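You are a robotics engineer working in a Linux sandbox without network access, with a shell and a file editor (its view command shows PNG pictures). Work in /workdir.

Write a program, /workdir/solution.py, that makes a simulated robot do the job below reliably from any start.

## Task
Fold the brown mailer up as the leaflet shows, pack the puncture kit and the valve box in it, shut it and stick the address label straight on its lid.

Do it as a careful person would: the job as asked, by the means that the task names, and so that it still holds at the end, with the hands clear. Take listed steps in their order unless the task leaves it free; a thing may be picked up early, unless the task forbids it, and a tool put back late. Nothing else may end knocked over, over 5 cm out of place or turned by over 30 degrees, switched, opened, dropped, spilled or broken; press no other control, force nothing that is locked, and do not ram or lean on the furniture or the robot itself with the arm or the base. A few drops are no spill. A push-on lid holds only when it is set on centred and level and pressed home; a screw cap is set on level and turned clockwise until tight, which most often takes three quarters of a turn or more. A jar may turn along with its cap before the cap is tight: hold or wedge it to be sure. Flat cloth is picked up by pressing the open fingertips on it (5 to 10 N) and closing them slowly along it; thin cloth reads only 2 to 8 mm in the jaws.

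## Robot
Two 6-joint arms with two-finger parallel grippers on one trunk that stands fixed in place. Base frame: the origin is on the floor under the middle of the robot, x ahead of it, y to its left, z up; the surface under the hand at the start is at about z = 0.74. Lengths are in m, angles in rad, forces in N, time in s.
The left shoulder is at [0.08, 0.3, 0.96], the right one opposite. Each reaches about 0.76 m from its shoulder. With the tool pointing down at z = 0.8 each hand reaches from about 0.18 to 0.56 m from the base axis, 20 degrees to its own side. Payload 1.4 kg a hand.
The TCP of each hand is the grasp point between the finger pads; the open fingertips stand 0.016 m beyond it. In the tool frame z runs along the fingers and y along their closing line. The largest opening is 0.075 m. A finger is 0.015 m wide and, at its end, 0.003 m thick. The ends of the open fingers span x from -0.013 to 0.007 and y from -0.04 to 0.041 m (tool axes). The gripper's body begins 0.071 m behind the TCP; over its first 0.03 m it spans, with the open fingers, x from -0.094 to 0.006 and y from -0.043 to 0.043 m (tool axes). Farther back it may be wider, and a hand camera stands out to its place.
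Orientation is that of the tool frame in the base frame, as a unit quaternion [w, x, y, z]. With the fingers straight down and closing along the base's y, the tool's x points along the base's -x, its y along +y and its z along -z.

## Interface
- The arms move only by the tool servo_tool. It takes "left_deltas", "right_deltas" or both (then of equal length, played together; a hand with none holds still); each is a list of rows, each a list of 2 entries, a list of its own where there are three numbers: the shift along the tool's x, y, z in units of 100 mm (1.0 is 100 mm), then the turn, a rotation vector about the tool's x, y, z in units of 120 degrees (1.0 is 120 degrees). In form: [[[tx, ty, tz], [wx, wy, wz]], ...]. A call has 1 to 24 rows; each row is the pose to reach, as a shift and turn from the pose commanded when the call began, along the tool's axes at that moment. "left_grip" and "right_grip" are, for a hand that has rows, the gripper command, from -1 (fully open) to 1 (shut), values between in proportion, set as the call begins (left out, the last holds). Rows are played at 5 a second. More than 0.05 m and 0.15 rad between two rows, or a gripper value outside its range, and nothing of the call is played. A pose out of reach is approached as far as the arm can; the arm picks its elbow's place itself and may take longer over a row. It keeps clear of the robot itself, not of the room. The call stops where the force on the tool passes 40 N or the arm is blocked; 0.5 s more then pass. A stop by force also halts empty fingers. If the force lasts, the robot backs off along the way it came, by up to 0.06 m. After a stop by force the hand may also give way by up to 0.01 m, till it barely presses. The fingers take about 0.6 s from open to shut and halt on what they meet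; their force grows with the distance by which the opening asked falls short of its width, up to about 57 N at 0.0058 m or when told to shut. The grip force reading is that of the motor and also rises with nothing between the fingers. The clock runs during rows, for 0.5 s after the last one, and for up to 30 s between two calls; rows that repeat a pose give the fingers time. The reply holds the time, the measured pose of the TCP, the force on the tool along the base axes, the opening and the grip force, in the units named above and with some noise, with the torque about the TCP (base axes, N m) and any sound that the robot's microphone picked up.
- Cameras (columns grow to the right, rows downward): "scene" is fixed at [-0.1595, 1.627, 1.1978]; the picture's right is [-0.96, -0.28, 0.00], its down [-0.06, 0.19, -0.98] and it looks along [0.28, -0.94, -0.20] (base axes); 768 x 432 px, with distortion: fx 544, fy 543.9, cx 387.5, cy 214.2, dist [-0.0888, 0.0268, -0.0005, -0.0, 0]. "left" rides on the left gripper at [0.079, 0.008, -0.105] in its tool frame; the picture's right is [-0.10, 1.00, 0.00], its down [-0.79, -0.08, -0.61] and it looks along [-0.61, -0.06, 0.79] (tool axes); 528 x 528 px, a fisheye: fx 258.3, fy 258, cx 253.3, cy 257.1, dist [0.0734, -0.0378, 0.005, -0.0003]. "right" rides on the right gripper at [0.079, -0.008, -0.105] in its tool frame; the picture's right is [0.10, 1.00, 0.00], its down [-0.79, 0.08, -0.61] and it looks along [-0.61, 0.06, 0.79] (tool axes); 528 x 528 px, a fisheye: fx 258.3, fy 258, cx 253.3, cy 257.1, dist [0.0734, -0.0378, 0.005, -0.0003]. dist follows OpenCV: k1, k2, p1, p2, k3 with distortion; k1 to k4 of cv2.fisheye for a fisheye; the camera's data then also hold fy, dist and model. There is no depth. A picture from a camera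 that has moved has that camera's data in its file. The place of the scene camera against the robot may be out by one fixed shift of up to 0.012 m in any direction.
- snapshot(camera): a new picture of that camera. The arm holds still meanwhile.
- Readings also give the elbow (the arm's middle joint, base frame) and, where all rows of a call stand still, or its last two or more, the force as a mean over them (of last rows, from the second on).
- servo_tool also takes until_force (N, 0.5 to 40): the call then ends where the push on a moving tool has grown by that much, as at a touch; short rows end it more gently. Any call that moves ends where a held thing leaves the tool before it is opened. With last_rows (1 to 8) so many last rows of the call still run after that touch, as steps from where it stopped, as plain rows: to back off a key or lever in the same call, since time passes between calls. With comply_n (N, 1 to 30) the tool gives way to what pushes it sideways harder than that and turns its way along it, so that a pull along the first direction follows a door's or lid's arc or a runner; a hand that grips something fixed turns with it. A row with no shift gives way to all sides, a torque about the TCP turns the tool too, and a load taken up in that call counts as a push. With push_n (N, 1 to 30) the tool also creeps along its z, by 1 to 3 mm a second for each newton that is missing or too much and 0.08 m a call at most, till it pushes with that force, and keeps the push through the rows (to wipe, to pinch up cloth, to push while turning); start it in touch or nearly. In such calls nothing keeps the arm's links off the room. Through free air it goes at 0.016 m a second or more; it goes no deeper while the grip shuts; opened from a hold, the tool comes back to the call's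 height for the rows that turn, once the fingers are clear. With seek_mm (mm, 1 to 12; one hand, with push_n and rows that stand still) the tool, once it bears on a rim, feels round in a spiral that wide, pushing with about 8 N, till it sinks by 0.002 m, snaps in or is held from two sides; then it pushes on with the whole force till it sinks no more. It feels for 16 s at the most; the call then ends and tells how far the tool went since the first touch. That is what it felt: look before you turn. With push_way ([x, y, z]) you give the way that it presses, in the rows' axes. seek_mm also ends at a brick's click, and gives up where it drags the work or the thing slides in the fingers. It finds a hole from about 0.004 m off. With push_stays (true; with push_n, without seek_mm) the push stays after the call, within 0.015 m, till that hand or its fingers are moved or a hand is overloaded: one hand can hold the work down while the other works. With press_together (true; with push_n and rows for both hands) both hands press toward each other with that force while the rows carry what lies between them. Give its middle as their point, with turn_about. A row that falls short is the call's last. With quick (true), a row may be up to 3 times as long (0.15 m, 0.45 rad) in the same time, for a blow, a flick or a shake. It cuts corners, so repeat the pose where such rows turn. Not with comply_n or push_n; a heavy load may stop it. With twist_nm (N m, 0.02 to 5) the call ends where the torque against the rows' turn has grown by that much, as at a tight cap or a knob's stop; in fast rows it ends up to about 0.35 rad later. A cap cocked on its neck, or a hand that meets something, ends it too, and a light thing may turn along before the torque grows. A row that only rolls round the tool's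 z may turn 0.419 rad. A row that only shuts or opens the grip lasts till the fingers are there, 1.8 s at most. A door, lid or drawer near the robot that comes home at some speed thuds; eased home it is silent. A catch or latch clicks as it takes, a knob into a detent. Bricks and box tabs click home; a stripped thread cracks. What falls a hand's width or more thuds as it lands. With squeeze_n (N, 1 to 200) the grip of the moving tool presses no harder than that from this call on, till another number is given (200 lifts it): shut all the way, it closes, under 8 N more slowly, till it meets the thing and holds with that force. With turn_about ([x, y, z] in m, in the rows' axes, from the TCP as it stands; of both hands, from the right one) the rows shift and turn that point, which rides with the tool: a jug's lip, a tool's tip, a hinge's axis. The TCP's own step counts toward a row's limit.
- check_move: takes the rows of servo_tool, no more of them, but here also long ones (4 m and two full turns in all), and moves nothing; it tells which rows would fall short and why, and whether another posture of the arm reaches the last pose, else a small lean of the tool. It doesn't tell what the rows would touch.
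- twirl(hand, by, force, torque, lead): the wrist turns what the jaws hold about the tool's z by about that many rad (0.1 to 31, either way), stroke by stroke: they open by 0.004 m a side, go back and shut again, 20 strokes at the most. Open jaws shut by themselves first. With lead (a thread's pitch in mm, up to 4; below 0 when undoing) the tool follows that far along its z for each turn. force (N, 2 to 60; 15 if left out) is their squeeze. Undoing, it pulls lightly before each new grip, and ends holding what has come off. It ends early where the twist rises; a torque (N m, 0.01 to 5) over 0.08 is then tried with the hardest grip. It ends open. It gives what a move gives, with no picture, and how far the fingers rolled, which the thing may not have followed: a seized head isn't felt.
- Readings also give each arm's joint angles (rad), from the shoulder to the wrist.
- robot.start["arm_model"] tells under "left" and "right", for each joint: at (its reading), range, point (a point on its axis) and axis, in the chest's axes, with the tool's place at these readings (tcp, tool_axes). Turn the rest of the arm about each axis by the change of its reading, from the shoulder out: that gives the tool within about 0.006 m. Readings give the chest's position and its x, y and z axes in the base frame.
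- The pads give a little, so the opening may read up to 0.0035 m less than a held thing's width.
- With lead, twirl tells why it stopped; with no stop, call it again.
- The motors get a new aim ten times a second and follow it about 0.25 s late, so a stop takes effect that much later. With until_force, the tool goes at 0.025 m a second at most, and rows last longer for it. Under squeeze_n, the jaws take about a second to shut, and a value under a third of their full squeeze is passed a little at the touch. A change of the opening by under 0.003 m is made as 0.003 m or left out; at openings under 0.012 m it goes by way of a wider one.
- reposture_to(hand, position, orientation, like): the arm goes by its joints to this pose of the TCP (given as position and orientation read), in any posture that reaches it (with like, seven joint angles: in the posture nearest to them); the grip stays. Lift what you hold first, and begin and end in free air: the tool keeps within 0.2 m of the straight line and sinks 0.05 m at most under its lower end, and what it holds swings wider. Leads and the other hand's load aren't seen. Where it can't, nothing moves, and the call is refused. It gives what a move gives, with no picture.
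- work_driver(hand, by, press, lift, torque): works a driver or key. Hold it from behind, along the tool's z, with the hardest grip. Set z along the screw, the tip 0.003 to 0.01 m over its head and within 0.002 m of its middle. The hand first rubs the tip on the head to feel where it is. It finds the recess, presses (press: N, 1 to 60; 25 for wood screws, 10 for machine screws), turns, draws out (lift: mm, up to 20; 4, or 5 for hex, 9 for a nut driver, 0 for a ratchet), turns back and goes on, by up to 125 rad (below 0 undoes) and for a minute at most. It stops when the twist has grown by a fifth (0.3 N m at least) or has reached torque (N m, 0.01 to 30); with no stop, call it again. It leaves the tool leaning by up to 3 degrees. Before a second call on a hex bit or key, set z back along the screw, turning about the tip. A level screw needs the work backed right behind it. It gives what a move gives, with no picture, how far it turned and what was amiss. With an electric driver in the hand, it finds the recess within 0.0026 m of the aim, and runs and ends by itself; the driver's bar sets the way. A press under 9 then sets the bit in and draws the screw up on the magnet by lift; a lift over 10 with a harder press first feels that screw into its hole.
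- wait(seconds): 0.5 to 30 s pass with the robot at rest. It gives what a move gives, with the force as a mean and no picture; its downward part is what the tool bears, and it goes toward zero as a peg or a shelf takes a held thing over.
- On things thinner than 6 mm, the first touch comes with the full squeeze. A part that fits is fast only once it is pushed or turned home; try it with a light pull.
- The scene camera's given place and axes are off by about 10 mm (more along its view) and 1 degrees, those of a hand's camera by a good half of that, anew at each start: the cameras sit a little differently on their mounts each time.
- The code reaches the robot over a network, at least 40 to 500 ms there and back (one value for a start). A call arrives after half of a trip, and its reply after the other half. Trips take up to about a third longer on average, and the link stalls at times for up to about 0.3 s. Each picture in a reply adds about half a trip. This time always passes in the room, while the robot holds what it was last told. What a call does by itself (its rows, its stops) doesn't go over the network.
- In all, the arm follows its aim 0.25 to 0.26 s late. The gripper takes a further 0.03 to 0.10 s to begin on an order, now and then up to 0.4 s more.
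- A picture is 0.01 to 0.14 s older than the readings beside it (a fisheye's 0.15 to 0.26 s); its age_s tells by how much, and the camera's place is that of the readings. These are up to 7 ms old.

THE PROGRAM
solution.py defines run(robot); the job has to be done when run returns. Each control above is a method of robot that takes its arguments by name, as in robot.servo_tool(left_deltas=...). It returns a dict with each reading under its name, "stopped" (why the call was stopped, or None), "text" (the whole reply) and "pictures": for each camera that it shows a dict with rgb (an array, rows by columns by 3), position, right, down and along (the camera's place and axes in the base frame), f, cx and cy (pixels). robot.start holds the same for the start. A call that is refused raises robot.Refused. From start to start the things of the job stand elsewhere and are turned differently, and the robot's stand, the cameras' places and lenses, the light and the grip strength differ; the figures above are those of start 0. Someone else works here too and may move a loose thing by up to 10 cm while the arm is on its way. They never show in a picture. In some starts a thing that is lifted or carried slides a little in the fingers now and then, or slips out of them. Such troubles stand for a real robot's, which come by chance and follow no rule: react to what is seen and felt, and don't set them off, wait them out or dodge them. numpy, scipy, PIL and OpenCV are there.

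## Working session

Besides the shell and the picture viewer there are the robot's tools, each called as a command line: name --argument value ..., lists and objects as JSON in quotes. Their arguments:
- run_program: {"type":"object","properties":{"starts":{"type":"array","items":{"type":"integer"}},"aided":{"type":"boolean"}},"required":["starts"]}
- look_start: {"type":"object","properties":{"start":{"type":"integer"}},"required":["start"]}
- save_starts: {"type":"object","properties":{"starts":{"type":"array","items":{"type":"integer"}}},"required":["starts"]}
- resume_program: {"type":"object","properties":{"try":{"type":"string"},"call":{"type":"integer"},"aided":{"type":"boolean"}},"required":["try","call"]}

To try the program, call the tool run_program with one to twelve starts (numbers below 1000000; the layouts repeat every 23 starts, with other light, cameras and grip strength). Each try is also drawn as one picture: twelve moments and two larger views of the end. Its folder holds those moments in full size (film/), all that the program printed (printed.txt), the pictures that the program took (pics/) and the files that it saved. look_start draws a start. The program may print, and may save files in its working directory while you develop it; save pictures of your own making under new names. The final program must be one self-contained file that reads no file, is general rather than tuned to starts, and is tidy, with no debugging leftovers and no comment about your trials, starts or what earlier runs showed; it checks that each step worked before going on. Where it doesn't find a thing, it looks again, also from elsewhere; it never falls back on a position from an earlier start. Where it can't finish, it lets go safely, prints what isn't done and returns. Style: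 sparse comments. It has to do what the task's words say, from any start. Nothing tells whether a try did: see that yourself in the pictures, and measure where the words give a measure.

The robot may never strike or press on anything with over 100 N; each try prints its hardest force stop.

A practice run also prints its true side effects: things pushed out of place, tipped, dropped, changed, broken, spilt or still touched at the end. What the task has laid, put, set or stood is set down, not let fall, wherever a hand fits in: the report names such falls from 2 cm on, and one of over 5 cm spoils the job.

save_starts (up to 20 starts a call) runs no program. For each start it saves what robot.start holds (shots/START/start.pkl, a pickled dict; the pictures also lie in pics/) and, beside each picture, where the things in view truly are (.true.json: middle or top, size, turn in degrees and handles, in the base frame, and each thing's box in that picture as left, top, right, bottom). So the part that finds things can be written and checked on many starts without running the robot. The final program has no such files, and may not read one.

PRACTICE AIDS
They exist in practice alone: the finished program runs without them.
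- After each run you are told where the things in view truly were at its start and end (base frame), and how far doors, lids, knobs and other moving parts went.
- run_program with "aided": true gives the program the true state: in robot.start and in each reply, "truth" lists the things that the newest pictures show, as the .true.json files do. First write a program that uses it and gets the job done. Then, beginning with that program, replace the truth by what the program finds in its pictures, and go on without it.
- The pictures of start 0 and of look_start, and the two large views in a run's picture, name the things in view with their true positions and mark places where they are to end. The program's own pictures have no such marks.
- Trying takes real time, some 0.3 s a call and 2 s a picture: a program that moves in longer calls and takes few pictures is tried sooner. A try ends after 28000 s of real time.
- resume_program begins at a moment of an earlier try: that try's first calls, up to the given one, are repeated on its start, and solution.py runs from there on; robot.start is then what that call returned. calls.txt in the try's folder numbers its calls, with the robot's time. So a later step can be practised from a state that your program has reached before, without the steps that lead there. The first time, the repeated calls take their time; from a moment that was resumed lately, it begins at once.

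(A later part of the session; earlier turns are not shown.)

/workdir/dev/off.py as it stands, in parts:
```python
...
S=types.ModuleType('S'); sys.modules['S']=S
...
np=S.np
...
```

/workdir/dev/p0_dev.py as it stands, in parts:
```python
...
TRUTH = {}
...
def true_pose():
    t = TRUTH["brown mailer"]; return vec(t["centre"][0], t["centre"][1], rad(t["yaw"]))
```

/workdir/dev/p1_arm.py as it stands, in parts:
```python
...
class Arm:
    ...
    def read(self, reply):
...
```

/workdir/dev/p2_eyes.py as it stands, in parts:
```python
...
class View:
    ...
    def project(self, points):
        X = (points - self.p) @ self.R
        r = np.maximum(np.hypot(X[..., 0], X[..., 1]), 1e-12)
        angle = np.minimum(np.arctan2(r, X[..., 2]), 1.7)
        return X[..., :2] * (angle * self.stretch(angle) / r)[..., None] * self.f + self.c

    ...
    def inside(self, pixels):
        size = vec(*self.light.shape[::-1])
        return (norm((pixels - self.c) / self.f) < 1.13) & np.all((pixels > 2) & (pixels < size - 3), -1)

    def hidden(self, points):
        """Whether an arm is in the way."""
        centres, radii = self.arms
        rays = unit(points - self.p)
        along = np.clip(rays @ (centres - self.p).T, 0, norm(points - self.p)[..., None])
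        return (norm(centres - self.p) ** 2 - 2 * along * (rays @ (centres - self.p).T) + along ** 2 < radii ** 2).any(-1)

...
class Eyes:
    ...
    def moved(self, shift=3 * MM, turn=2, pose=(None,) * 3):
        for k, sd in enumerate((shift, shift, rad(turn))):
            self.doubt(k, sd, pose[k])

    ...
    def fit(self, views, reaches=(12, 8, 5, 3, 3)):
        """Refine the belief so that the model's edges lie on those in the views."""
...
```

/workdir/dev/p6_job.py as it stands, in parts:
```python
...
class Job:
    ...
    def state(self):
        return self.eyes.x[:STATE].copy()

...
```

run_program --starts '[0,1,2,3,4,5,6,7,8,9]' --aided true

```text
start 0: the program ran to its end; ended at 29 s after 17 calls; force stops 0; side effects: none; picture: runs/060_start0/film.png
truly, at the start (base frame, m): brown mailer middle [0.346, 0.094, 0.741], turned -104.0 degrees; puncture kit middle [0.233, 0.359, 0.748], turned 91.0 degrees; brown mailer inside top [0.35, 0.093, 0.743], turned -104.0 degrees; valve box middle [0.433, 0.349, 0.748], turned -11.0 degrees; address label middle [0.428, -0.119, 0.815], turned -107.0 degrees; brown mailer right wall top middle [0.31, -0.044, 0.741], turned to 0.0 degrees (shut 90.0, open 0.0); brown mailer right outer wall middle [0.318, -0.014, 0.741], turned to 0.0 degrees (shut 90.0, open 0.0); brown mailer right front ear middle [0.234, 0.012, 0.741], turned to -0.0 degrees (shut 90.0, open 0.0); brown mailer right inner wall middle [0.303, -0.073, 0.741], turned to 0.0 degrees (shut 90.0, open 0.0); brown mailer left inner wall middle [0.389, 0.26, 0.741], turned to 0.0 degrees (shut 90.0, open 0.0); brown mailer left wall top middle [0.381, 0.231, 0.741], turned to 0.0 degrees (shut 90.0, open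 0.0); brown mailer left front ear middle [0.288, 0.219, 0.741], turned to -0.0 degrees (shut 90.0, open 0.0); brown mailer left outer wall middle [0.374, 0.201, 0.741], turned to 0.0 degrees (shut 90.0, open 0.0); brown mailer right back ear middle [0.404, -0.032, 0.741], turned to 0.0 degrees (shut 90.0, open 0.0); brown mailer front wall middle [0.26, 0.116, 0.741], turned to 0.0 degrees (shut 90.0, open 0.0); brown mailer left back ear middle [0.458, 0.175, 0.741], turned to 0.0 degrees (shut 90.0, open 0.0)
truly, at the end (base frame, m): brown mailer middle [0.346, 0.094, 0.741], turned -104.0 degrees; puncture kit middle [0.233, 0.359, 0.748], turned 91.0 degrees; brown mailer inside top [0.35, 0.093, 0.743], turned -104.0 degrees; valve box middle [0.433, 0.349, 0.748], turned -11.0 degrees; address label middle [0.428, -0.119, 0.815], turned -107.0 degrees; brown mailer left front ear middle [0.288, 0.219, 0.741], turned to -0.0 degrees (shut 90.0, open 0.0); brown mailer left inner wall middle [0.389, 0.26, 0.741], turned to 0.0 degrees (shut 90.0, open 0.0); brown mailer left wall top middle [0.381, 0.231, 0.741], turned to 0.0 degrees (shut 90.0, open 0.0); brown mailer left outer wall middle [0.374, 0.201, 0.741], turned to 0.0 degrees (shut 90.0, open 0.0); brown mailer front wall middle [0.26, 0.116, 0.741], turned to 0.0 degrees (shut 90.0, open 0.0); brown mailer left back ear middle [0.458, 0.175, 0.741], turned to 0.0 degrees (shut 90.0, open 0.0); label feeder middle [0.453, -0.127, 0.777], turned -107.0 degrees; brown mailer right inner wall middle [0.303, -0.073, 0.741], turned to 0.0 degrees (shut 90.0, open 0.0); brown mailer right wall top middle [0.31, -0.044, 0.741], turned to 0.0 degrees (shut 90.0, open 0.0); brown mailer back wall middle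 [0.432, 0.071, 0.741], turned to -0.0 degrees (shut 90.0, open 0.0); brown mailer right outer wall middle [0.318, -0.014, 0.741], turned to 0.0 degrees (shut 90.0, open 0.0)
truly, parts that move: brown mailer right wall top turns from 90 (shut) to 0 (open) degrees: 0 at the start, 0 to 0 on the way, 0 at the end; brown mailer right outer wall turns from 90 (shut) to 0 (open) degrees: 0 at the start, 0 to 0 on the way, 0 at the end; brown mailer right front ear turns from 90 (shut) to 0 (open) degrees: -0 at the start, -0 to -0 on the way, -0 at the end; brown mailer right inner wall turns from 90 (shut) to 0 (open) degrees: 0 at the start, 0 to 0 on the way, 0 at the end; brown mailer left inner wall turns from 90 (shut) to 0 (open) degrees: 0 at the start, 0 to 0 on the way, 0 at the end; brown mailer left wall top turns from 90 (shut) to 0 (open) degrees: 0 at the start, 0 to 0 on the way, 0 at the end; brown mailer left front ear turns from 90 (shut) to 0 (open) degrees: -0 at the start, -0 to -0 on the way, -0 at the end; brown mailer left outer wall turns from 90 (shut) to 0 (open) degrees: 0 at the start, 0 to 0 on the way, 0 at the end

start 1: the program ran to its end; ended at 32 s after 17 calls; force stops 0; side effects: none; picture: runs/060_start1/film.png
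truly, at the start (base frame, m): brown mailer middle [0.332, -0.006, 0.741], turned -65.0 degrees; puncture kit middle [0.219, 0.388, 0.748], turned 50.0 degrees; brown mailer inside top [0.336, -0.005, 0.743], turned -65.0 degrees; valve box middle [0.376, 0.34, 0.748], turned 1.0 degrees; address label middle [0.356, -0.282, 0.815], turned -78.0 degrees; brown mailer right front ear middle [0.299, -0.141, 0.741], turned to -0.0 degrees (shut 90.0, open 0.0); brown mailer right outer wall middle [0.38, -0.107, 0.741], turned to 0.0 degrees (shut 90.0, open 0.0); brown mailer right wall top middle [0.393, -0.135, 0.741], turned to 0.0 degrees (shut 90.0, open 0.0); brown mailer front wall middle [0.252, -0.044, 0.741], turned to 0.0 degrees (shut 90.0, open 0.0); brown mailer right inner wall middle [0.406, -0.162, 0.741], turned to 0.0 degrees (shut 90.0, open 0.0); brown mailer right back ear middle [0.458, -0.066, 0.741], turned to 0.0 degrees (shut 90.0, open 0.0); label feeder middle [0.381, -0.276, 0.777], turned -78.0 degrees; brown mailer back wall middle [0.413, 0.032, 0.741], turned to -0.0 degrees (shut 90.0, open 0.0); brown mailer left front ear middle [0.207, 0.053, 0.741], turned to -0.0 degrees (shut 90.0, open 0.0); brown mailer left outer wall middle [0.285, 0.094, 0.741], turned to 0.0 degrees (shut 90.0, open 0.0); brown mailer left inner wall middle [0.259, 0.149, 0.741], turned to 0.0 degrees (shut 90.0, open 0.0)
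truly, at the end (base frame, m): brown mailer middle [0.332, -0.006, 0.741], turned -65.0 degrees; puncture kit middle [0.219, 0.388, 0.748], turned 50.0 degrees; brown mailer inside top [0.336, -0.005, 0.743], turned -65.0 degrees; valve box middle [0.376, 0.34, 0.748], turned 1.0 degrees; address label middle [0.356, -0.282, 0.815], turned -78.0 degrees; label feeder middle [0.381, -0.276, 0.777], turned -78.0 degrees; brown mailer left inner wall middle [0.259, 0.149, 0.741], turned to 0.0 degrees (shut 90.0, open 0.0); brown mailer right front ear middle [0.299, -0.141, 0.741], turned to -0.0 degrees (shut 90.0, open 0.0); brown mailer left wall top middle [0.272, 0.122, 0.741], turned to 0.0 degrees (shut 90.0, open 0.0); brown mailer right inner wall middle [0.406, -0.162, 0.741], turned to 0.0 degrees (shut 90.0, open 0.0); brown mailer left back ear middle [0.366, 0.128, 0.741], turned to 0.0 degrees (shut 90.0, open 0.0); brown mailer right wall top middle [0.393, -0.135, 0.741], turned to 0.0 degrees (shut 90.0, open 0.0); brown mailer left outer wall middle [0.285, 0.094, 0.741], turned to 0.0 degrees (shut 90.0, open 0.0); brown mailer right outer wall middle [0.38, -0.107, 0.741], turned to 0.0 degrees (shut 90.0, open 0.0); brown mailer left lid wing middle [0.454, 0.153, 0.741], turned to 0.0 degrees (shut 90.0, open 0.0); brown mailer left front ear middle [0.207, 0.053, 0.741], turned to -0.0 degrees (shut 90.0, open 0.0)
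truly, parts that move: brown mailer right front ear turns from 90 (shut) to 0 (open) degrees: -0 at the start, -0 to -0 on the way, -0 at the end; brown mailer right outer wall turns from 90 (shut) to 0 (open) degrees: 0 at the start, 0 to 0 on the way, 0 at the end; brown mailer right wall top turns from 90 (shut) to 0 (open) degrees: 0 at the start, 0 to 0 on the way, 0 at the end; brown mailer front wall turns from 90 (shut) to 0 (open) degrees: 0 at the start, 0 to 0 on the way, 0 at the end; brown mailer right inner wall turns from 90 (shut) to 0 (open) degrees: 0 at the start, 0 to 0 on the way, 0 at the end; brown mailer right back ear turns from 90 (shut) to 0 (open) degrees: 0 at the start, 0 to 0 on the way, 0 at the end; brown mailer back wall turns from 90 (shut) to 0 (open) degrees: -0 at the start, -0 to -0 on the way, -0 at the end; brown mailer left front ear turns from 90 (shut) to 0 (open) degrees: -0 at the start, -0 to -0 on the way, -0 at the end

start 2: the program ran to its end; ended at 29 s after 17 calls; force stops 0; side effects: none; picture: runs/060_start2/film.png
truly, at the start (base frame, m): brown mailer middle [0.443, 0.106, 0.741], turned -68.0 degrees; puncture kit middle [0.391, 0.404, 0.748], turned -130.0 degrees; brown mailer inside top [0.446, 0.107, 0.743], turned -68.0 degrees; valve box middle [0.532, 0.401, 0.748], turned -53.0 degrees; address label middle [0.329, -0.149, 0.815], turned -68.0 degrees; brown mailer front wall middle [0.36, 0.073, 0.741], turned to 0.0 degrees (shut 90.0, open 0.0); label feeder middle [0.354, -0.139, 0.777], turned -68.0 degrees; brown mailer right front ear middle [0.401, -0.026, 0.741], turned to -0.0 degrees (shut 90.0, open 0.0); brown mailer left front ear middle [0.321, 0.173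, 0.741], turned to -0.0 degrees (shut 90.0, open 0.0); brown mailer right outer wall middle [0.483, 0.003, 0.741], turned to 0.0 degrees (shut 90.0, open 0.0); brown mailer right wall top middle [0.495, -0.026, 0.741], turned to 0.0 degrees (shut 90.0, open 0.0); brown mailer left outer wall middle [0.402, 0.209, 0.741], turned to 0.0 degrees (shut 90.0, open 0.0); brown mailer right inner wall middle [0.506, -0.054, 0.741], turned to 0.0 degrees (shut 90.0, open 0.0); brown mailer left wall top middle [0.39, 0.238, 0.741], turned to 0.0 degrees (shut 90.0, open 0.0); brown mailer left inner wall middle [0.379, 0.266, 0.741], turned to 0.0 degrees (shut 90.0, open 0.0); brown mailer back wall middle [0.525, 0.139, 0.741], turned to -0.0 degrees (shut 90.0, open 0.0)
truly, at the end (base frame, m): brown mailer middle [0.443, 0.106, 0.741], turned -68.0 degrees; puncture kit middle [0.391, 0.404, 0.748], turned -130.0 degrees; brown mailer inside top [0.446, 0.107, 0.743], turned -68.0 degrees; valve box middle [0.532, 0.401, 0.748], turned -53.0 degrees; address label middle [0.329, -0.149, 0.815], turned -68.0 degrees; brown mailer left inner wall middle [0.379, 0.266, 0.741], turned to 0.0 degrees (shut 90.0, open 0.0); brown mailer left wall top middle [0.39, 0.238, 0.741], turned to 0.0 degrees (shut 90.0, open 0.0); brown mailer left front ear middle [0.321, 0.173, 0.741], turned to -0.0 degrees (shut 90.0, open 0.0); brown mailer left outer wall middle [0.402, 0.209, 0.741], turned to 0.0 degrees (shut 90.0, open 0.0); label feeder middle [0.354, -0.139, 0.777], turned -68.0 degrees; brown mailer left back ear middle [0.485, 0.238, 0.741], turned to 0.0 degrees (shut 90.0, open 0.0); brown mailer front wall middle [0.36, 0.073, 0.741], turned to 0.0 degrees (shut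 90.0, open 0.0); brown mailer left lid wing middle [0.574, 0.257, 0.741], turned to 0.0 degrees (shut 90.0, open 0.0); brown mailer back wall middle [0.525, 0.139, 0.741], turned to -0.0 degrees (shut 90.0, open 0.0); brown mailer right front ear middle [0.401, -0.026, 0.741], turned to -0.0 degrees (shut 90.0, open 0.0); brown mailer lid middle [0.607, 0.171, 0.741], turned to -0.0 degrees (shut 90.0, open 0.0)
truly, parts that move: brown mailer front wall turns from 90 (shut) to 0 (open) degrees: 0 at the start, 0 to 0 on the way, 0 at the end; brown mailer right front ear turns from 90 (shut) to 0 (open) degrees: -0 at the start, -0 to -0 on the way, -0 at the end; brown mailer left front ear turns from 90 (shut) to 0 (open) degrees: -0 at the start, -0 to -0 on the way, -0 at the end; brown mailer right outer wall turns from 90 (shut) to 0 (open) degrees: 0 at the start, 0 to 0 on the way, 0 at the end; brown mailer right wall top turns from 90 (shut) to 0 (open) degrees: 0 at the start, 0 to 0 on the way, 0 at the end; brown mailer left outer wall turns from 90 (shut) to 0 (open) degrees: 0 at the start, 0 to 0 on the way, 0 at the end; brown mailer right inner wall turns from 90 (shut) to 0 (open) degrees: 0 at the start, 0 to 0 on the way, 0 at the end; brown mailer left wall top turns from 90 (shut) to 0 (open) degrees: 0 at the start, 0 to 0 on the way, 0 at the end

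start 3: the program ran to its end; ended at 27 s after 17 calls; force stops 0; side effects: none; picture: runs/060_start3/film.png
truly, at the start (base frame, m): brown mailer middle [0.555, -0.011, 0.741], turned 70.0 degrees; puncture kit middle [0.244, 0.245, 0.748], turned 178.0 degrees; brown mailer inside top [0.551, -0.01, 0.743], turned 70.0 degrees; valve box middle [0.474, 0.223, 0.748], turned -49.0 degrees; address label middle [0.249, -0.425, 0.815], turned -81.0 degrees; brown mailer tuck flap middle [0.311, 0.078, 0.741], turned to -0.0 degrees (shut 90.0, open 0.0); brown mailer left lid wing middle [0.356, -0.036, 0.741], turned to 0.0 degrees (shut 90.0, open 0.0); brown mailer left back ear middle [0.436, -0.081, 0.741], turned to 0.0 degrees (shut 90.0, open 0.0); brown mailer lid middle [0.389, 0.05, 0.741], turned to -0.0 degrees (shut 90.0, open 0.0); brown mailer right lid wing middle [0.42, 0.137, 0.741], turned to 0.0 degrees (shut 90.0, open 0.0); brown mailer left inner wall middle [0.496, -0.173, 0.741], turned to 0.0 degrees (shut 90.0, open 0.0); brown mailer left wall top middle [0.506, -0.144, 0.741], turned to 0.0 degrees (shut 90.0, open 0.0); brown mailer left outer wall middle [0.517, -0.115, 0.741], turned to 0.0 degrees (shut 90.0, open 0.0); brown mailer back wall middle [0.471, 0.02, 0.741], turned to -0.0 degrees (shut 90.0, open 0.0); label feeder middle [0.274, -0.422, 0.777], turned -81.0 degrees; brown mailer right back ear middle [0.51, 0.12, 0.741], turned to 0.0 degrees (shut 90.0, open 0.0)
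truly, at the end (base frame, m): brown mailer middle [0.555, -0.011, 0.741], turned 70.0 degrees; puncture kit middle [0.244, 0.245, 0.748], turned 178.0 degrees; brown mailer inside top [0.551, -0.01, 0.743], turned 70.0 degrees; valve box middle [0.474, 0.223, 0.748], turned -49.0 degrees; address label middle [0.249, -0.425, 0.815], turned -81.0 degrees; label feeder middle [0.274, -0.422, 0.777], turned -81.0 degrees; brown mailer right lid wing middle [0.42, 0.137, 0.741], turned to 0.0 degrees (shut 90.0, open 0.0); brown mailer tuck flap middle [0.311, 0.078, 0.741], turned to -0.0 degrees (shut 90.0, open 0.0); brown mailer left inner wall middle [0.496, -0.173, 0.741], turned to 0.0 degrees (shut 90.0, open 0.0); brown mailer left wall top middle [0.506, -0.144, 0.741], turned to 0.0 degrees (shut 90.0, open 0.0); brown mailer left back ear middle [0.436, -0.081, 0.741], turned to 0.0 degrees (shut 90.0, open 0.0); brown mailer lid middle [0.389, 0.05, 0.741], turned to -0.0 degrees (shut 90.0, open 0.0); brown mailer left lid wing middle [0.356, -0.036, 0.741], turned to 0.0 degrees (shut 90.0, open 0.0); brown mailer right back ear middle [0.51, 0.12, 0.741], turned to 0.0 degrees (shut 90.0, open 0.0); brown mailer left outer wall middle [0.517, -0.115, 0.741], turned to 0.0 degrees (shut 90.0, open 0.0)
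truly, parts that move: brown mailer tuck flap turns from 90 (shut) to 0 (open) degrees: -0 at the start, -0 to -0 on the way, -0 at the end; brown mailer left lid wing turns from 90 (shut) to 0 (open) degrees: 0 at the start, 0 to 0 on the way, 0 at the end; brown mailer left back ear turns from 90 (shut) to 0 (open) degrees: 0 at the start, 0 to 0 on the way, 0 at the end; brown mailer lid turns from 90 (shut) to 0 (open) degrees: -0 at the start, -0 to -0 on the way, -0 at the end; brown mailer right lid wing turns from 90 (shut) to 0 (open) degrees: 0 at the start, 0 to 0 on the way, 0 at the end; brown mailer left inner wall turns from 90 (shut) to 0 (open) degrees: 0 at the start, 0 to 0 on the way, 0 at the end; brown mailer left wall top turns from 90 (shut) to 0 (open) degrees: 0 at the start, 0 to 0 on the way, 0 at the end; brown mailer left outer wall turns from 90 (shut) to 0 (open) degrees: 0 at the start, 0 to 0 on the way, 0 at the end

start 4: the program ran to its end; ended at 27 s after 17 calls; force stops 0; side effects: none; picture: runs/060_start4/film.png
truly, at the start (base frame, m): brown mailer middle [0.343, 0.023, 0.741], turned -61.0 degrees; puncture kit middle [0.251, 0.323, 0.748], turned 49.0 degrees; brown mailer inside top [0.347, 0.025, 0.743], turned -61.0 degrees; valve box middle [0.397, 0.271, 0.748], turned -140.0 degrees; address label middle [0.462, -0.26, 0.815], turned -76.0 degrees; brown mailer right front ear middle [0.318, -0.113, 0.741], turned to -0.0 degrees (shut 90.0, open 0.0); brown mailer right outer wall middle [0.397, -0.074, 0.741], turned to 0.0 degrees (shut 90.0, open 0.0); brown mailer left back ear middle [0.368, 0.159, 0.741], turned to 0.0 degrees (shut 90.0, open 0.0); brown mailer left inner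 wall middle [0.26, 0.174, 0.741], turned to 0.0 degrees (shut 90.0, open 0.0); brown mailer right wall top middle [0.412, -0.101, 0.741], turned to 0.0 degrees (shut 90.0, open 0.0); brown mailer left wall top middle [0.275, 0.147, 0.741], turned to 0.0 degrees (shut 90.0, open 0.0); brown mailer front wall middle [0.266, -0.02, 0.741], turned to 0.0 degrees (shut 90.0, open 0.0); brown mailer left outer wall middle [0.29, 0.12, 0.741], turned to 0.0 degrees (shut 90.0, open 0.0); brown mailer right inner wall middle [0.426, -0.128, 0.741], turned to 0.0 degrees (shut 90.0, open 0.0); brown mailer left lid wing middle [0.455, 0.19, 0.741], turned to 0.0 degrees (shut 90.0, open 0.0); brown mailer right back ear middle [0.472, -0.028, 0.741], turned to 0.0 degrees (shut 90.0, open 0.0)
truly, at the end (base frame, m): brown mailer middle [0.343, 0.023, 0.741], turned -61.0 degrees; puncture kit middle [0.251, 0.323, 0.748], turned 49.0 degrees; brown mailer inside top [0.347, 0.025, 0.743], turned -61.0 degrees; valve box middle [0.397, 0.271, 0.748], turned -140.0 degrees; address label middle [0.462, -0.26, 0.815], turned -76.0 degrees; brown mailer left inner wall middle [0.26, 0.174, 0.741], turned to 0.0 degrees (shut 90.0, open 0.0); brown mailer left wall top middle [0.275, 0.147, 0.741], turned to 0.0 degrees (shut 90.0, open 0.0); label feeder middle [0.487, -0.254, 0.777], turned -76.0 degrees; brown mailer left back ear middle [0.368, 0.159, 0.741], turned to 0.0 degrees (shut 90.0, open 0.0); brown mailer left outer wall middle [0.29, 0.12, 0.741], turned to 0.0 degrees (shut 90.0, open 0.0); brown mailer right front ear middle [0.318, -0.113, 0.741], turned to -0.0 degrees (shut 90.0, open 0.0); brown mailer left lid wing middle [0.455, 0.19, 0.741], turned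 to 0.0 degrees (shut 90.0, open 0.0); brown mailer right inner wall middle [0.426, -0.128, 0.741], turned to 0.0 degrees (shut 90.0, open 0.0); brown mailer left front ear middle [0.215, 0.075, 0.741], turned to -0.0 degrees (shut 90.0, open 0.0); brown mailer right wall top middle [0.412, -0.101, 0.741], turned to 0.0 degrees (shut 90.0, open 0.0); brown mailer right outer wall middle [0.397, -0.074, 0.741], turned to 0.0 degrees (shut 90.0, open 0.0)
truly, parts that move: brown mailer right front ear turns from 90 (shut) to 0 (open) degrees: -0 at the start, -0 to -0 on the way, -0 at the end; brown mailer right outer wall turns from 90 (shut) to 0 (open) degrees: 0 at the start, 0 to 0 on the way, 0 at the end; brown mailer left back ear turns from 90 (shut) to 0 (open) degrees: 0 at the start, 0 to 0 on the way, 0 at the end; brown mailer left inner wall turns from 90 (shut) to 0 (open) degrees: 0 at the start, 0 to 0 on the way, 0 at the end; brown mailer right wall top turns from 90 (shut) to 0 (open) degrees: 0 at the start, 0 to 0 on the way, 0 at the end; brown mailer left wall top turns from 90 (shut) to 0 (open) degrees: 0 at the start, 0 to 0 on the way, 0 at the end; brown mailer front wall turns from 90 (shut) to 0 (open) degrees: 0 at the start, 0 to 0 on the way, 0 at the end; brown mailer left outer wall turns from 90 (shut) to 0 (open) degrees: 0 at the start, 0 to 0 on the way, 0 at the end

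start 5: the program ran to its end; ended at 30 s after 17 calls; force stops 0; side effects: none; picture: runs/060_start5/film.png
truly, at the start (base frame, m): brown mailer middle [0.301, 0.09, 0.741], turned -167.0 degrees; puncture kit middle [0.268, 0.28, 0.748], turned 99.0 degrees; brown mailer inside top [0.302, 0.086, 0.743], turned -167.0 degrees; valve box middle [0.468, 0.365, 0.748], turned 43.0 degrees; address label middle [0.409, -0.286, 0.815], turned -63.0 degrees; brown mailer right back ear middle [0.217, -0.02, 0.741], turned to 0.0 degrees (shut 90.0, open 0.0); brown mailer front wall middle [0.281, 0.177, 0.741], turned to 0.0 degrees (shut 90.0, open 0.0); brown mailer back wall middle [0.321, 0.003, 0.741], turned to -0.0 degrees (shut 90.0, open 0.0); brown mailer left front ear middle [0.386, 0.2, 0.741], turned to -0.0 degrees (shut 90.0, open 0.0); brown mailer right lid wing middle [0.252, -0.104, 0.741], turned to 0.0 degrees (shut 90.0, open 0.0); brown mailer lid middle [0.341, -0.082, 0.741], turned to -0.0 degrees (shut 90.0, open 0.0); brown mailer right outer wall middle [0.193, 0.065, 0.741], turned to 0.0 degrees (shut 90.0, open 0.0); brown mailer left outer wall middle [0.409, 0.116, 0.741], turned to 0.0 degrees (shut 90.0, open 0.0); brown mailer right wall top middle [0.163, 0.058, 0.741], turned to -0.0 degrees (shut 90.0, open 0.0); brown mailer left wall top middle [0.439, 0.123, 0.741], turned to 0.0 degrees (shut 90.0, open 0.0); brown mailer right inner wall middle [0.133, 0.051, 0.741], turned to -0.0 degrees (shut 90.0, open 0.0)
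truly, at the end (base frame, m): brown mailer middle [0.301, 0.09, 0.741], turned -167.0 degrees; puncture kit middle [0.268, 0.28, 0.748], turned 99.0 degrees; brown mailer inside top [0.302, 0.086, 0.743], turned -167.0 degrees; valve box middle [0.468, 0.365, 0.748], turned 43.0 degrees; address label middle [0.409, -0.286, 0.815], turned -63.0 degrees; label feeder middle [0.432, -0.274, 0.777], turned -63.0 degrees; brown mailer front wall middle [0.281, 0.177, 0.741], turned to 0.0 degrees (shut 90.0, open 0.0); brown mailer left front ear middle [0.386, 0.2, 0.741], turned to -0.0 degrees (shut 90.0, open 0.0); brown mailer tuck flap middle [0.36, -0.163, 0.741], turned to -0.0 degrees (shut 90.0, open 0.0); brown mailer right front ear middle [0.177, 0.151, 0.741], turned to -0.0 degrees (shut 90.0, open 0.0); brown mailer right lid wing middle [0.252, -0.104, 0.741], turned to 0.0 degrees (shut 90.0, open 0.0); brown mailer left outer wall middle [0.409, 0.116, 0.741], turned to 0.0 degrees (shut 90.0, open 0.0); brown mailer lid middle [0.341, -0.082, 0.741], turned to -0.0 degrees (shut 90.0, open 0.0); brown mailer left wall top middle [0.439, 0.123, 0.741], turned to 0.0 degrees (shut 90.0, open 0.0); brown mailer right outer wall middle [0.193, 0.065, 0.741], turned to 0.0 degrees (shut 90.0, open 0.0); brown mailer left inner wall middle [0.469, 0.129, 0.741], turned to 0.0 degrees (shut 90.0, open 0.0)
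truly, parts that move: brown mailer right back ear turns from 90 (shut) to 0 (open) degrees: 0 at the start, 0 to 0 on the way, 0 at the end; brown mailer front wall turns from 90 (shut) to 0 (open) degrees: 0 at the start, 0 to 0 on the way, 0 at the end; brown mailer back wall turns from 90 (shut) to 0 (open) degrees: -0 at the start, -0 to -0 on the way, -0 at the end; brown mailer left front ear turns from 90 (shut) to 0 (open) degrees: -0 at the start, -0 to -0 on the way, -0 at the end; brown mailer right lid wing turns from 90 (shut) to 0 (open) degrees: 0 at the start, 0 to 0 on the way, 0 at the end; brown mailer lid turns from 90 (shut) to 0 (open) degrees: -0 at the start, -0 to -0 on the way, -0 at the end; brown mailer right outer wall turns from 90 (shut) to 0 (open) degrees: 0 at the start, 0 to 0 on the way, 0 at the end; brown mailer left outer wall turns from 90 (shut) to 0 (open) degrees: 0 at the start, 0 to 0 on the way, 0 at the end

start 6: the program ran to its end; ended at 26 s after 17 calls; force stops 0; side effects: none; picture: runs/060_start6/film.png
truly, at the start (base frame, m): brown mailer middle [0.34, 0.121, 0.741], turned -109.0 degrees; puncture kit middle [0.359, 0.399, 0.748], turned -168.0 degrees; brown mailer inside top [0.344, 0.12, 0.743], turned -109.0 degrees; valve box middle [0.493, 0.376, 0.748], turned 126.0 degrees; address label middle [0.512, -0.208, 0.815], turned -69.0 degrees; brown mailer right outer wall middle [0.304, 0.016, 0.741], turned to 0.0 degrees (shut 90.0, open 0.0); brown mailer right wall top middle [0.294, -0.013, 0.741], turned to 0.0 degrees (shut 90.0, open 0.0); brown mailer right front ear middle [0.223, 0.048, 0.741], turned to -0.0 degrees (shut 90.0, open 0.0); brown mailer right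 inner wall middle [0.285, -0.042, 0.741], turned to 0.0 degrees (shut 90.0, open 0.0); brown mailer left front ear middle [0.292, 0.251, 0.741], turned to -0.0 degrees (shut 90.0, open 0.0); brown mailer right back ear middle [0.389, -0.009, 0.741], turned to 0.0 degrees (shut 90.0, open 0.0); brown mailer front wall middle [0.256, 0.15, 0.741], turned to 0.0 degrees (shut 90.0, open 0.0); brown mailer left wall top middle [0.386, 0.255, 0.741], turned to 0.0 degrees (shut 90.0, open 0.0); brown mailer left outer wall middle [0.376, 0.226, 0.741], turned to 0.0 degrees (shut 90.0, open 0.0); brown mailer left inner wall middle [0.396, 0.284, 0.741], turned to 0.0 degrees (shut 90.0, open 0.0); brown mailer back wall middle [0.425, 0.092, 0.741], turned to -0.0 degrees (shut 90.0, open 0.0)
truly, at the end (base frame, m): brown mailer middle [0.34, 0.121, 0.741], turned -109.0 degrees; puncture kit middle [0.359, 0.399, 0.748], turned -168.0 degrees; brown mailer inside top [0.344, 0.12, 0.743], turned -109.0 degrees; valve box middle [0.493, 0.376, 0.748], turned 126.0 degrees; address label middle [0.512, -0.208, 0.815], turned -69.0 degrees; brown mailer left front ear middle [0.292, 0.251, 0.741], turned to -0.0 degrees (shut 90.0, open 0.0); brown mailer left inner wall middle [0.396, 0.284, 0.741], turned to 0.0 degrees (shut 90.0, open 0.0); brown mailer left wall top middle [0.386, 0.255, 0.741], turned to 0.0 degrees (shut 90.0, open 0.0); brown mailer left outer wall middle [0.376, 0.226, 0.741], turned to 0.0 degrees (shut 90.0, open 0.0); brown mailer front wall middle [0.256, 0.15, 0.741], turned to 0.0 degrees (shut 90.0, open 0.0); brown mailer left back ear middle [0.458, 0.194, 0.741], turned to 0.0 degrees (shut 90.0, open 0.0); label feeder middle [0.536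, -0.198, 0.777], turned -69.0 degrees; brown mailer back wall middle [0.425, 0.092, 0.741], turned to -0.0 degrees (shut 90.0, open 0.0); brown mailer right front ear middle [0.223, 0.048, 0.741], turned to -0.0 degrees (shut 90.0, open 0.0); brown mailer right inner wall middle [0.285, -0.042, 0.741], turned to 0.0 degrees (shut 90.0, open 0.0); brown mailer right outer wall middle [0.304, 0.016, 0.741], turned to 0.0 degrees (shut 90.0, open 0.0)
truly, parts that move: brown mailer right outer wall turns from 90 (shut) to 0 (open) degrees: 0 at the start, 0 to 0 on the way, 0 at the end; brown mailer right wall top turns from 90 (shut) to 0 (open) degrees: 0 at the start, 0 to 0 on the way, 0 at the end; brown mailer right front ear turns from 90 (shut) to 0 (open) degrees: -0 at the start, -0 to -0 on the way, -0 at the end; brown mailer right inner wall turns from 90 (shut) to 0 (open) degrees: 0 at the start, 0 to 0 on the way, 0 at the end; brown mailer left front ear turns from 90 (shut) to 0 (open) degrees: -0 at the start, -0 to -0 on the way, -0 at the end; brown mailer right back ear turns from 90 (shut) to 0 (open) degrees: 0 at the start, 0 to 0 on the way, 0 at the end; brown mailer front wall turns from 90 (shut) to 0 (open) degrees: 0 at the start, 0 to 0 on the way, 0 at the end; brown mailer left wall top turns from 90 (shut) to 0 (open) degrees: 0 at the start, 0 to 0 on the way, 0 at the end

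start 7: the program ran to its end; ended at 32 s after 17 calls; force stops 0; side effects: none; picture: runs/060_start7/film.png
truly, at the start (base frame, m): brown mailer middle [0.558, 0.012, 0.741], turned 84.0 degrees; puncture kit middle [0.36, 0.245, 0.748], turned 126.0 degrees; brown mailer inside top [0.554, 0.013, 0.743], turned 84.0 degrees; valve box middle [0.373, 0.358, 0.748], turned 16.0 degrees; address label middle [0.298, -0.217, 0.815], turned -65.0 degrees; brown mailer right lid wing middle [0.39, 0.121, 0.741], turned to 0.0 degrees (shut 90.0, open 0.0); brown mailer right back ear middle [0.482, 0.127, 0.741], turned to 0.0 degrees (shut 90.0, open 0.0); brown mailer tuck flap middle [0.3, 0.038, 0.741], turned to -0.0 degrees (shut 90.0, open 0.0); label feeder middle [0.321, -0.206, 0.777], turned -65.0 degrees; brown mailer left lid wing middle [0.372, -0.062, 0.741], turned to 0.0 degrees (shut 90.0, open 0.0); brown mailer lid middle [0.383, 0.029, 0.741], turned to -0.0 degrees (shut 90.0, open 0.0); brown mailer right inner wall middle [0.575, 0.184, 0.741], turned to 0.0 degrees (shut 90.0, open 0.0); brown mailer right wall top middle [0.572, 0.153, 0.741], turned to 0.0 degrees (shut 90.0, open 0.0); brown mailer right outer wall middle [0.569, 0.123, 0.741], turned to 0.0 degrees (shut 90.0, open 0.0); brown mailer back wall middle [0.47, 0.021, 0.741], turned to -0.0 degrees (shut 90.0, open 0.0); brown mailer left back ear middle [0.461, -0.086, 0.741], turned to 0.0 degrees (shut 90.0, open 0.0)
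truly, at the end (base frame, m): brown mailer middle [0.558, 0.012, 0.741], turned 84.0 degrees; puncture kit middle [0.36, 0.245, 0.748], turned 126.0 degrees; brown mailer inside top [0.554, 0.013, 0.743], turned 84.0 degrees; valve box middle [0.373, 0.358, 0.748], turned 16.0 degrees; address label middle [0.298, -0.217, 0.815], turned -65.0 degrees; label feeder middle [0.321, -0.206, 0.777], turned -65.0 degrees; brown mailer right lid wing middle [0.39, 0.121, 0.741], turned to 0.0 degrees (shut 90.0, open 0.0); brown mailer left lid wing middle [0.372, -0.062, 0.741], turned to 0.0 degrees (shut 90.0, open 0.0); brown mailer right back ear middle [0.482, 0.127, 0.741], turned to 0.0 degrees (shut 90.0, open 0.0); brown mailer tuck flap middle [0.3, 0.038, 0.741], turned to -0.0 degrees (shut 90.0, open 0.0); brown mailer left back ear middle [0.461, -0.086, 0.741], turned to 0.0 degrees (shut 90.0, open 0.0); brown mailer left inner wall middle [0.542, -0.159, 0.741], turned to 0.0 degrees (shut 90.0, open 0.0); brown mailer lid middle [0.383, 0.029, 0.741], turned to -0.0 degrees (shut 90.0, open 0.0); brown mailer right inner wall middle [0.575, 0.184, 0.741], turned to 0.0 degrees (shut 90.0, open 0.0); brown mailer left wall top middle [0.545, -0.129, 0.741], turned to 0.0 degrees (shut 90.0, open 0.0); brown mailer right wall top middle [0.572, 0.153, 0.741], turned to 0.0 degrees (shut 90.0, open 0.0)
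truly, parts that move: brown mailer right lid wing turns from 90 (shut) to 0 (open) degrees: 0 at the start, 0 to 0 on the way, 0 at the end; brown mailer right back ear turns from 90 (shut) to 0 (open) degrees: 0 at the start, 0 to 0 on the way, 0 at the end; brown mailer tuck flap turns from 90 (shut) to 0 (open) degrees: -0 at the start, -0 to -0 on the way, -0 at the end; brown mailer left lid wing turns from 90 (shut) to 0 (open) degrees: 0 at the start, 0 to 0 on the way, 0 at the end; brown mailer lid turns from 90 (shut) to 0 (open) degrees: -0 at the start, -0 to -0 on the way, -0 at the end; brown mailer right inner wall turns from 90 (shut) to 0 (open) degrees: 0 at the start, 0 to 0 on the way, 0 at the end; brown mailer right wall top turns from 90 (shut) to 0 (open) degrees: 0 at the start, 0 to 0 on the way, 0 at the end; brown mailer right outer wall turns from 90 (shut) to 0 (open) degrees: 0 at the start, 0 to 0 on the way, 0 at the end

start 8: the program ran to its end; ended at 31 s after 17 calls; force stops 0; side effects: none; picture: runs/060_start8/film.png
truly, at the start (base frame, m): brown mailer middle [0.364, 0.071, 0.741], turned -108.0 degrees; puncture kit middle [0.308, 0.434, 0.748], turned -42.0 degrees; brown mailer inside top [0.368, 0.07, 0.743], turned -108.0 degrees; valve box middle [0.32, 0.325, 0.748], turned -172.0 degrees; address label middle [0.325, -0.232, 0.815], turned -127.0 degrees; brown mailer left front ear middle [0.313, 0.2, 0.741], turned to -0.0 degrees (shut 90.0, open 0.0); brown mailer right front ear middle [0.247, -0.003, 0.741], turned to -0.0 degrees (shut 90.0, open 0.0); brown mailer right wall top middle [0.32, -0.064, 0.741], turned to 0.0 degrees (shut 90.0, open 0.0); brown mailer right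 outer wall middle [0.329, -0.034, 0.741], turned to 0.0 degrees (shut 90.0, open 0.0); brown mailer right inner wall middle [0.311, -0.092, 0.741], turned to 0.0 degrees (shut 90.0, open 0.0); brown mailer left inner wall middle [0.417, 0.235, 0.741], turned to 0.0 degrees (shut 90.0, open 0.0); brown mailer left wall top middle [0.408, 0.206, 0.741], turned to 0.0 degrees (shut 90.0, open 0.0); brown mailer left outer wall middle [0.398, 0.177, 0.741], turned to 0.0 degrees (shut 90.0, open 0.0); brown mailer front wall middle [0.279, 0.099, 0.741], turned to 0.0 degrees (shut 90.0, open 0.0); brown mailer right back ear middle [0.414, -0.058, 0.741], turned to 0.0 degrees (shut 90.0, open 0.0); label feeder middle [0.345, -0.248, 0.777], turned -127.0 degrees
truly, at the end (base frame, m): brown mailer middle [0.364, 0.071, 0.741], turned -108.0 degrees; puncture kit middle [0.308, 0.434, 0.748], turned -42.0 degrees; brown mailer inside top [0.368, 0.07, 0.743], turned -108.0 degrees; valve box middle [0.32, 0.325, 0.748], turned -172.0 degrees; address label middle [0.325, -0.232, 0.815], turned -127.0 degrees; label feeder middle [0.345, -0.248, 0.777], turned -127.0 degrees; brown mailer left front ear middle [0.313, 0.2, 0.741], turned to -0.0 degrees (shut 90.0, open 0.0); brown mailer left inner wall middle [0.417, 0.235, 0.741], turned to 0.0 degrees (shut 90.0, open 0.0); brown mailer left wall top middle [0.408, 0.206, 0.741], turned to 0.0 degrees (shut 90.0, open 0.0); brown mailer left outer wall middle [0.398, 0.177, 0.741], turned to 0.0 degrees (shut 90.0, open 0.0); brown mailer front wall middle [0.279, 0.099, 0.741], turned to 0.0 degrees (shut 90.0, open 0.0); brown mailer right inner wall middle [0.311, -0.092, 0.741], turned to 0.0 degrees (shut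 90.0, open 0.0); brown mailer right wall top middle [0.32, -0.064, 0.741], turned to 0.0 degrees (shut 90.0, open 0.0); brown mailer left back ear middle [0.48, 0.146, 0.741], turned to 0.0 degrees (shut 90.0, open 0.0); brown mailer right outer wall middle [0.329, -0.034, 0.741], turned to 0.0 degrees (shut 90.0, open 0.0); brown mailer right back ear middle [0.414, -0.058, 0.741], turned to 0.0 degrees (shut 90.0, open 0.0)
truly, parts that move: brown mailer left front ear turns from 90 (shut) to 0 (open) degrees: -0 at the start, -0 to -0 on the way, -0 at the end; brown mailer right front ear turns from 90 (shut) to 0 (open) degrees: -0 at the start, -0 to -0 on the way, -0 at the end; brown mailer right wall top turns from 90 (shut) to 0 (open) degrees: 0 at the start, 0 to 0 on the way, 0 at the end; brown mailer right outer wall turns from 90 (shut) to 0 (open) degrees: 0 at the start, 0 to 0 on the way, 0 at the end; brown mailer right inner wall turns from 90 (shut) to 0 (open) degrees: 0 at the start, 0 to 0 on the way, 0 at the end; brown mailer left inner wall turns from 90 (shut) to 0 (open) degrees: 0 at the start, 0 to 0 on the way, 0 at the end; brown mailer left wall top turns from 90 (shut) to 0 (open) degrees: 0 at the start, 0 to 0 on the way, 0 at the end; brown mailer left outer wall turns from 90 (shut) to 0 (open) degrees: 0 at the start, 0 to 0 on the way, 0 at the end

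start 9: the program ran to its end; ended at 27 s after 17 calls; force stops 0; side effects: none; picture: runs/060_start9/film.png
truly, at the start (base frame, m): brown mailer middle [0.564, 0.148, 0.741], turned 114.0 degrees; puncture kit middle [0.398, 0.388, 0.748], turned -67.0 degrees; brown mailer inside top [0.56, 0.147, 0.743], turned 114.0 degrees; valve box middle [0.608, 0.394, 0.748], turned 19.0 degrees; address label middle [0.525, -0.194, 0.815], turned -80.0 degrees; brown mailer right lid wing middle [0.363, 0.159, 0.741], turned to 0.0 degrees (shut 90.0, open 0.0); brown mailer tuck flap middle [0.327, 0.041, 0.741], turned to -0.0 degrees (shut 90.0, open 0.0); brown mailer right back ear middle [0.44, 0.21, 0.741], turned to 0.0 degrees (shut 90.0, open 0.0); brown mailer left lid wing middle [0.439, -0.009, 0.741], turned to 0.0 degrees (shut 90.0, open 0.0); brown mailer lid middle [0.403, 0.076, 0.741], turned to 0.0 degrees (shut 90.0, open 0.0); brown mailer right inner wall middle [0.493, 0.305, 0.741], turned to 0.0 degrees (shut 90.0, open 0.0); brown mailer right wall top middle [0.505, 0.278, 0.741], turned to 0.0 degrees (shut 90.0, open 0.0); brown mailer right outer wall middle [0.518, 0.25, 0.741], turned to 0.0 degrees (shut 90.0, open 0.0); brown mailer back wall middle [0.482, 0.112, 0.741], turned to 0.0 degrees (shut 90.0, open 0.0); brown mailer left back ear middle [0.528, 0.015, 0.741], turned to 0.0 degrees (shut 90.0, open 0.0); brown mailer right front ear middle [0.6, 0.282, 0.741], turned to -0.0 degrees (shut 90.0, open 0.0)
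truly, at the end (base frame, m): brown mailer middle [0.564, 0.148, 0.741], turned 114.0 degrees; puncture kit middle [0.398, 0.388, 0.748], turned -67.0 degrees; brown mailer inside top [0.56, 0.147, 0.743], turned 114.0 degrees; valve box middle [0.608, 0.394, 0.748], turned 19.0 degrees; address label middle [0.525, -0.194, 0.815], turned -80.0 degrees; brown mailer right lid wing middle [0.363, 0.159, 0.741], turned to 0.0 degrees (shut 90.0, open 0.0); brown mailer right back ear middle [0.44, 0.21, 0.741], turned to 0.0 degrees (shut 90.0, open 0.0); brown mailer right inner wall middle [0.493, 0.305, 0.741], turned to 0.0 degrees (shut 90.0, open 0.0); brown mailer right wall top middle [0.505, 0.278, 0.741], turned to 0.0 degrees (shut 90.0, open 0.0); brown mailer right outer wall middle [0.518, 0.25, 0.741], turned to 0.0 degrees (shut 90.0, open 0.0); label feeder middle [0.551, -0.189, 0.777], turned -80.0 degrees; brown mailer lid middle [0.403, 0.076, 0.741], turned to 0.0 degrees (shut 90.0, open 0.0); brown mailer tuck flap middle [0.327, 0.041, 0.741], turned to -0.0 degrees (shut 90.0, open 0.0); brown mailer back wall middle [0.482, 0.112, 0.741], turned to 0.0 degrees (shut 90.0, open 0.0); brown mailer right front ear middle [0.6, 0.282, 0.741], turned to -0.0 degrees (shut 90.0, open 0.0); brown mailer left lid wing middle [0.439, -0.009, 0.741], turned to 0.0 degrees (shut 90.0, open 0.0)
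truly, parts that move: brown mailer right lid wing turns from 90 (shut) to 0 (open) degrees: 0 at the start, 0 to 0 on the way, 0 at the end; brown mailer tuck flap turns from 90 (shut) to 0 (open) degrees: -0 at the start, -0 to -0 on the way, -0 at the end; brown mailer right back ear turns from 90 (shut) to 0 (open) degrees: 0 at the start, 0 to 0 on the way, 0 at the end; brown mailer left lid wing turns from 90 (shut) to 0 (open) degrees: 0 at the start, 0 to 0 on the way, 0 at the end; brown mailer lid turns from 90 (shut) to 0 (open) degrees: 0 at the start, 0 to 0 on the way, 0 at the end; brown mailer right inner wall turns from 90 (shut) to 0 (open) degrees: 0 at the start, 0 to 0 on the way, 0 at the end; brown mailer right wall top turns from 90 (shut) to 0 (open) degrees: 0 at the start, 0 to 0 on the way, 0 at the end; brown mailer right outer wall turns from 90 (shut) to 0 (open) degrees: 0 at the start, 0 to 0 on the way, 0 at the end
```

```bash
cd /workdir/dev && cat >> off.py <<'EOF'
def load(f):
    class U(pickle.Unpickler):
        def find_class(s,m,n): return getattr(S,n) if hasattr(S,n) and not m.startswith('numpy') else super().find_class(m,n)
    return U(open(f,'rb')).load()
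def wake(v):
    v.rgb=v.rgb.astype(np.float32); v.light=v.rgb.mean(2); v.brown=v.rgb[...,0]-v.rgb[...,2]; return v
def survey(n):
    views,J,T=load(glob.glob(f'/workdir/runs/*_start{n}/survey.pkl')[-1])
    S.J,S.B,S.E=J,J.body,J.eyes; S.TRUTH.clear(); S.TRUTH.update(T)
    return [wake(v) for v in views],J,T
EOF
cat > /workdir/tmp/t1.py <<'EOF'
exec(open('/workdir/dev/off.py').read())
import cv2
xs=np.arange(0.95,0.05,-0.003); ys=np.arange(0.66,-0.66,-0.003)
P=np.stack(np.broadcast_arrays(xs[:,None],ys[None],S.TABLE),-1)
for n in (9,):
    views,J,T=survey(n); ims=[]
    for v in views:
        px=v.project(P); ok=v.inside(px)&~v.hidden(P)
        im=cv2.remap(v.rgb,px[...,0].astype(np.float32),px[...,1].astype(np.float32),cv2.INTER_LINEAR)*np.where(ok,1,0.4)[...,None]
        ims.append(im[...,::-1])
    cv2.imwrite('a.png',np.vstack([np.hstack(ims[:4]),np.hstack(ims[4:])]))
EOF
python3 /workdir/tmp/t1.py
```

```text
[ WARN:0@1.579] global loadsave.cpp:1063 imwrite_ Unsupported depth image for selected encoder is fallbacked to CV_8U.
```

View /workdir/tmp/a.png

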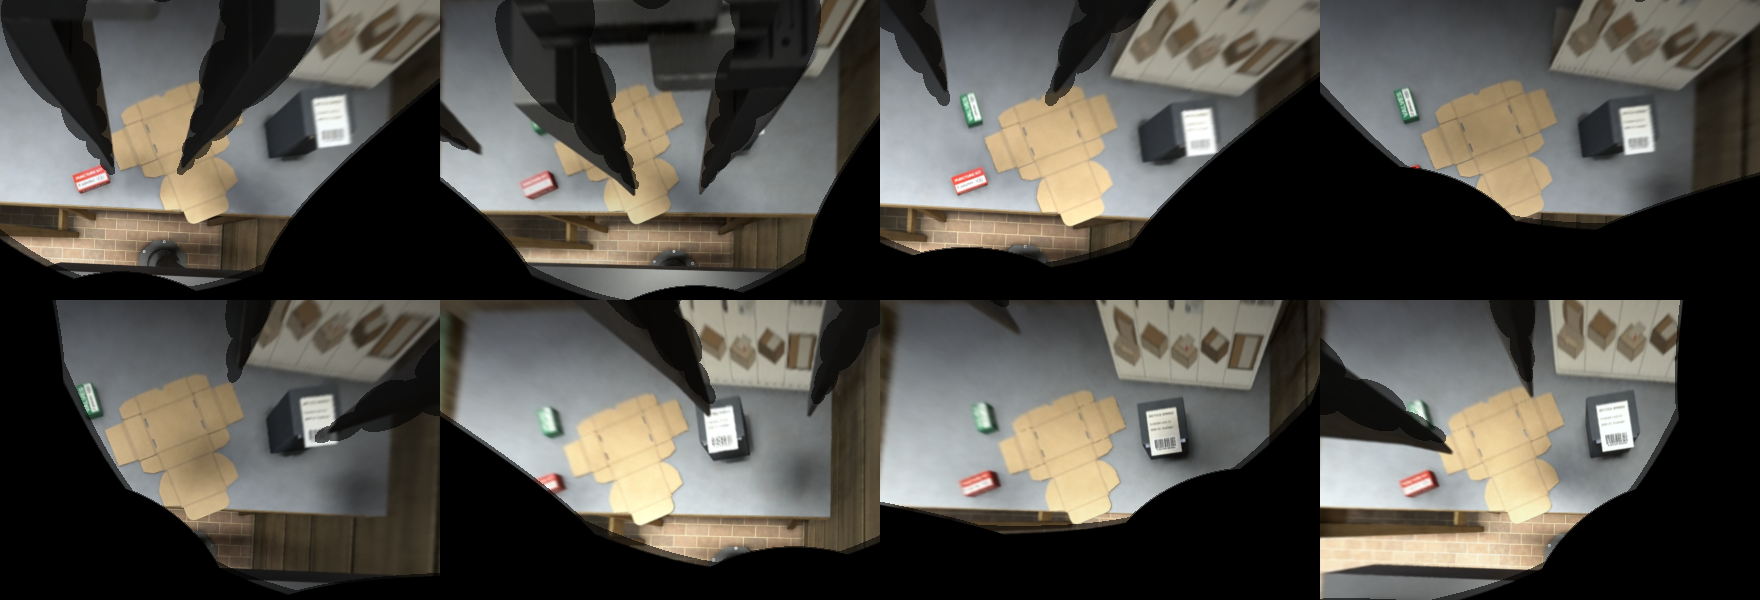

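```bash
cd /workdir/dev && cat > /workdir/tmp/t1.py <<'EOF'
exec(open('/workdir/dev/off.py').read())
import cv2
xs=np.arange(0.95,0.05,-0.004); ys=np.arange(0.7,-0.7,-0.004)
P=np.stack(np.broadcast_arrays(xs[:,None],ys[None],S.TABLE),-1)
ims=[]
for n in range(10):
    views,J,T=survey(n)
    J.eyes.moved(0.02,5,S.true_pose()); t=time.time()
    m=J.eyes.fit(views,(30,22,16,10,6,4,3)); print(n,m,(J.state[:2]-S.true_pose()[:2])*1e3,np.degrees(J.state[2]-S.true_pose()[2]),time.time()-t)
    st=[]
    for v in views:
        px=v.project(P); ok=v.inside(px)&~v.hidden(P)
        ok=cv2.erode(ok.astype(np.uint8),np.ones((5,5)))>0
        im=cv2.remap(v.rgb,px[...,0].astype(np.float32),px[...,1].astype(np.float32),cv2.INTER_LINEAR)
        im[~ok]=np.nan; st.append(im)
    ims.append(np.nan_to_num(np.nanmedian(st,0))[...,::-1])
cv2.imwrite('a.png',np.vstack([np.hstack(ims[:5]),np.hstack(ims[5:])]).astype(np.uint8))
EOF
python3 /workdir/tmp/t1.py 2>&1 | grep -v Warn
```

```text
  ims.append(np.nan_to_num(np.nanmedian(st,0))[...,::-1])
0 1610 [1.7 1.9] -0.30998918357497607 0.5651323795318604
1 1849 [-13.4   0.3] 0.7014144577505828 0.5424106121063232
2 1790 [-4.2  4.6] 0.4284127775907659 0.544180154800415
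3 2046 [11.2  1. ] 0.41034013197933866 0.6079010963439941
4 1824 [ 0.2 -7.2] -1.1845813179930273 0.5731046199798584
5 1414 [-1.1  0.7] -0.7082337090334899 0.5021238327026367
6 1605 [-0.3  9.6] 2.187444357606453 0.5886788368225098
7 2055 [11.2  4.6] 0.795259078450679 0.5717177391052246
8 1449 [5.  2.2] -0.07651385096078743 0.5550541877746582
9 1691 [3.5 2.2] 0.3218623430087533 0.5813815593719482
```

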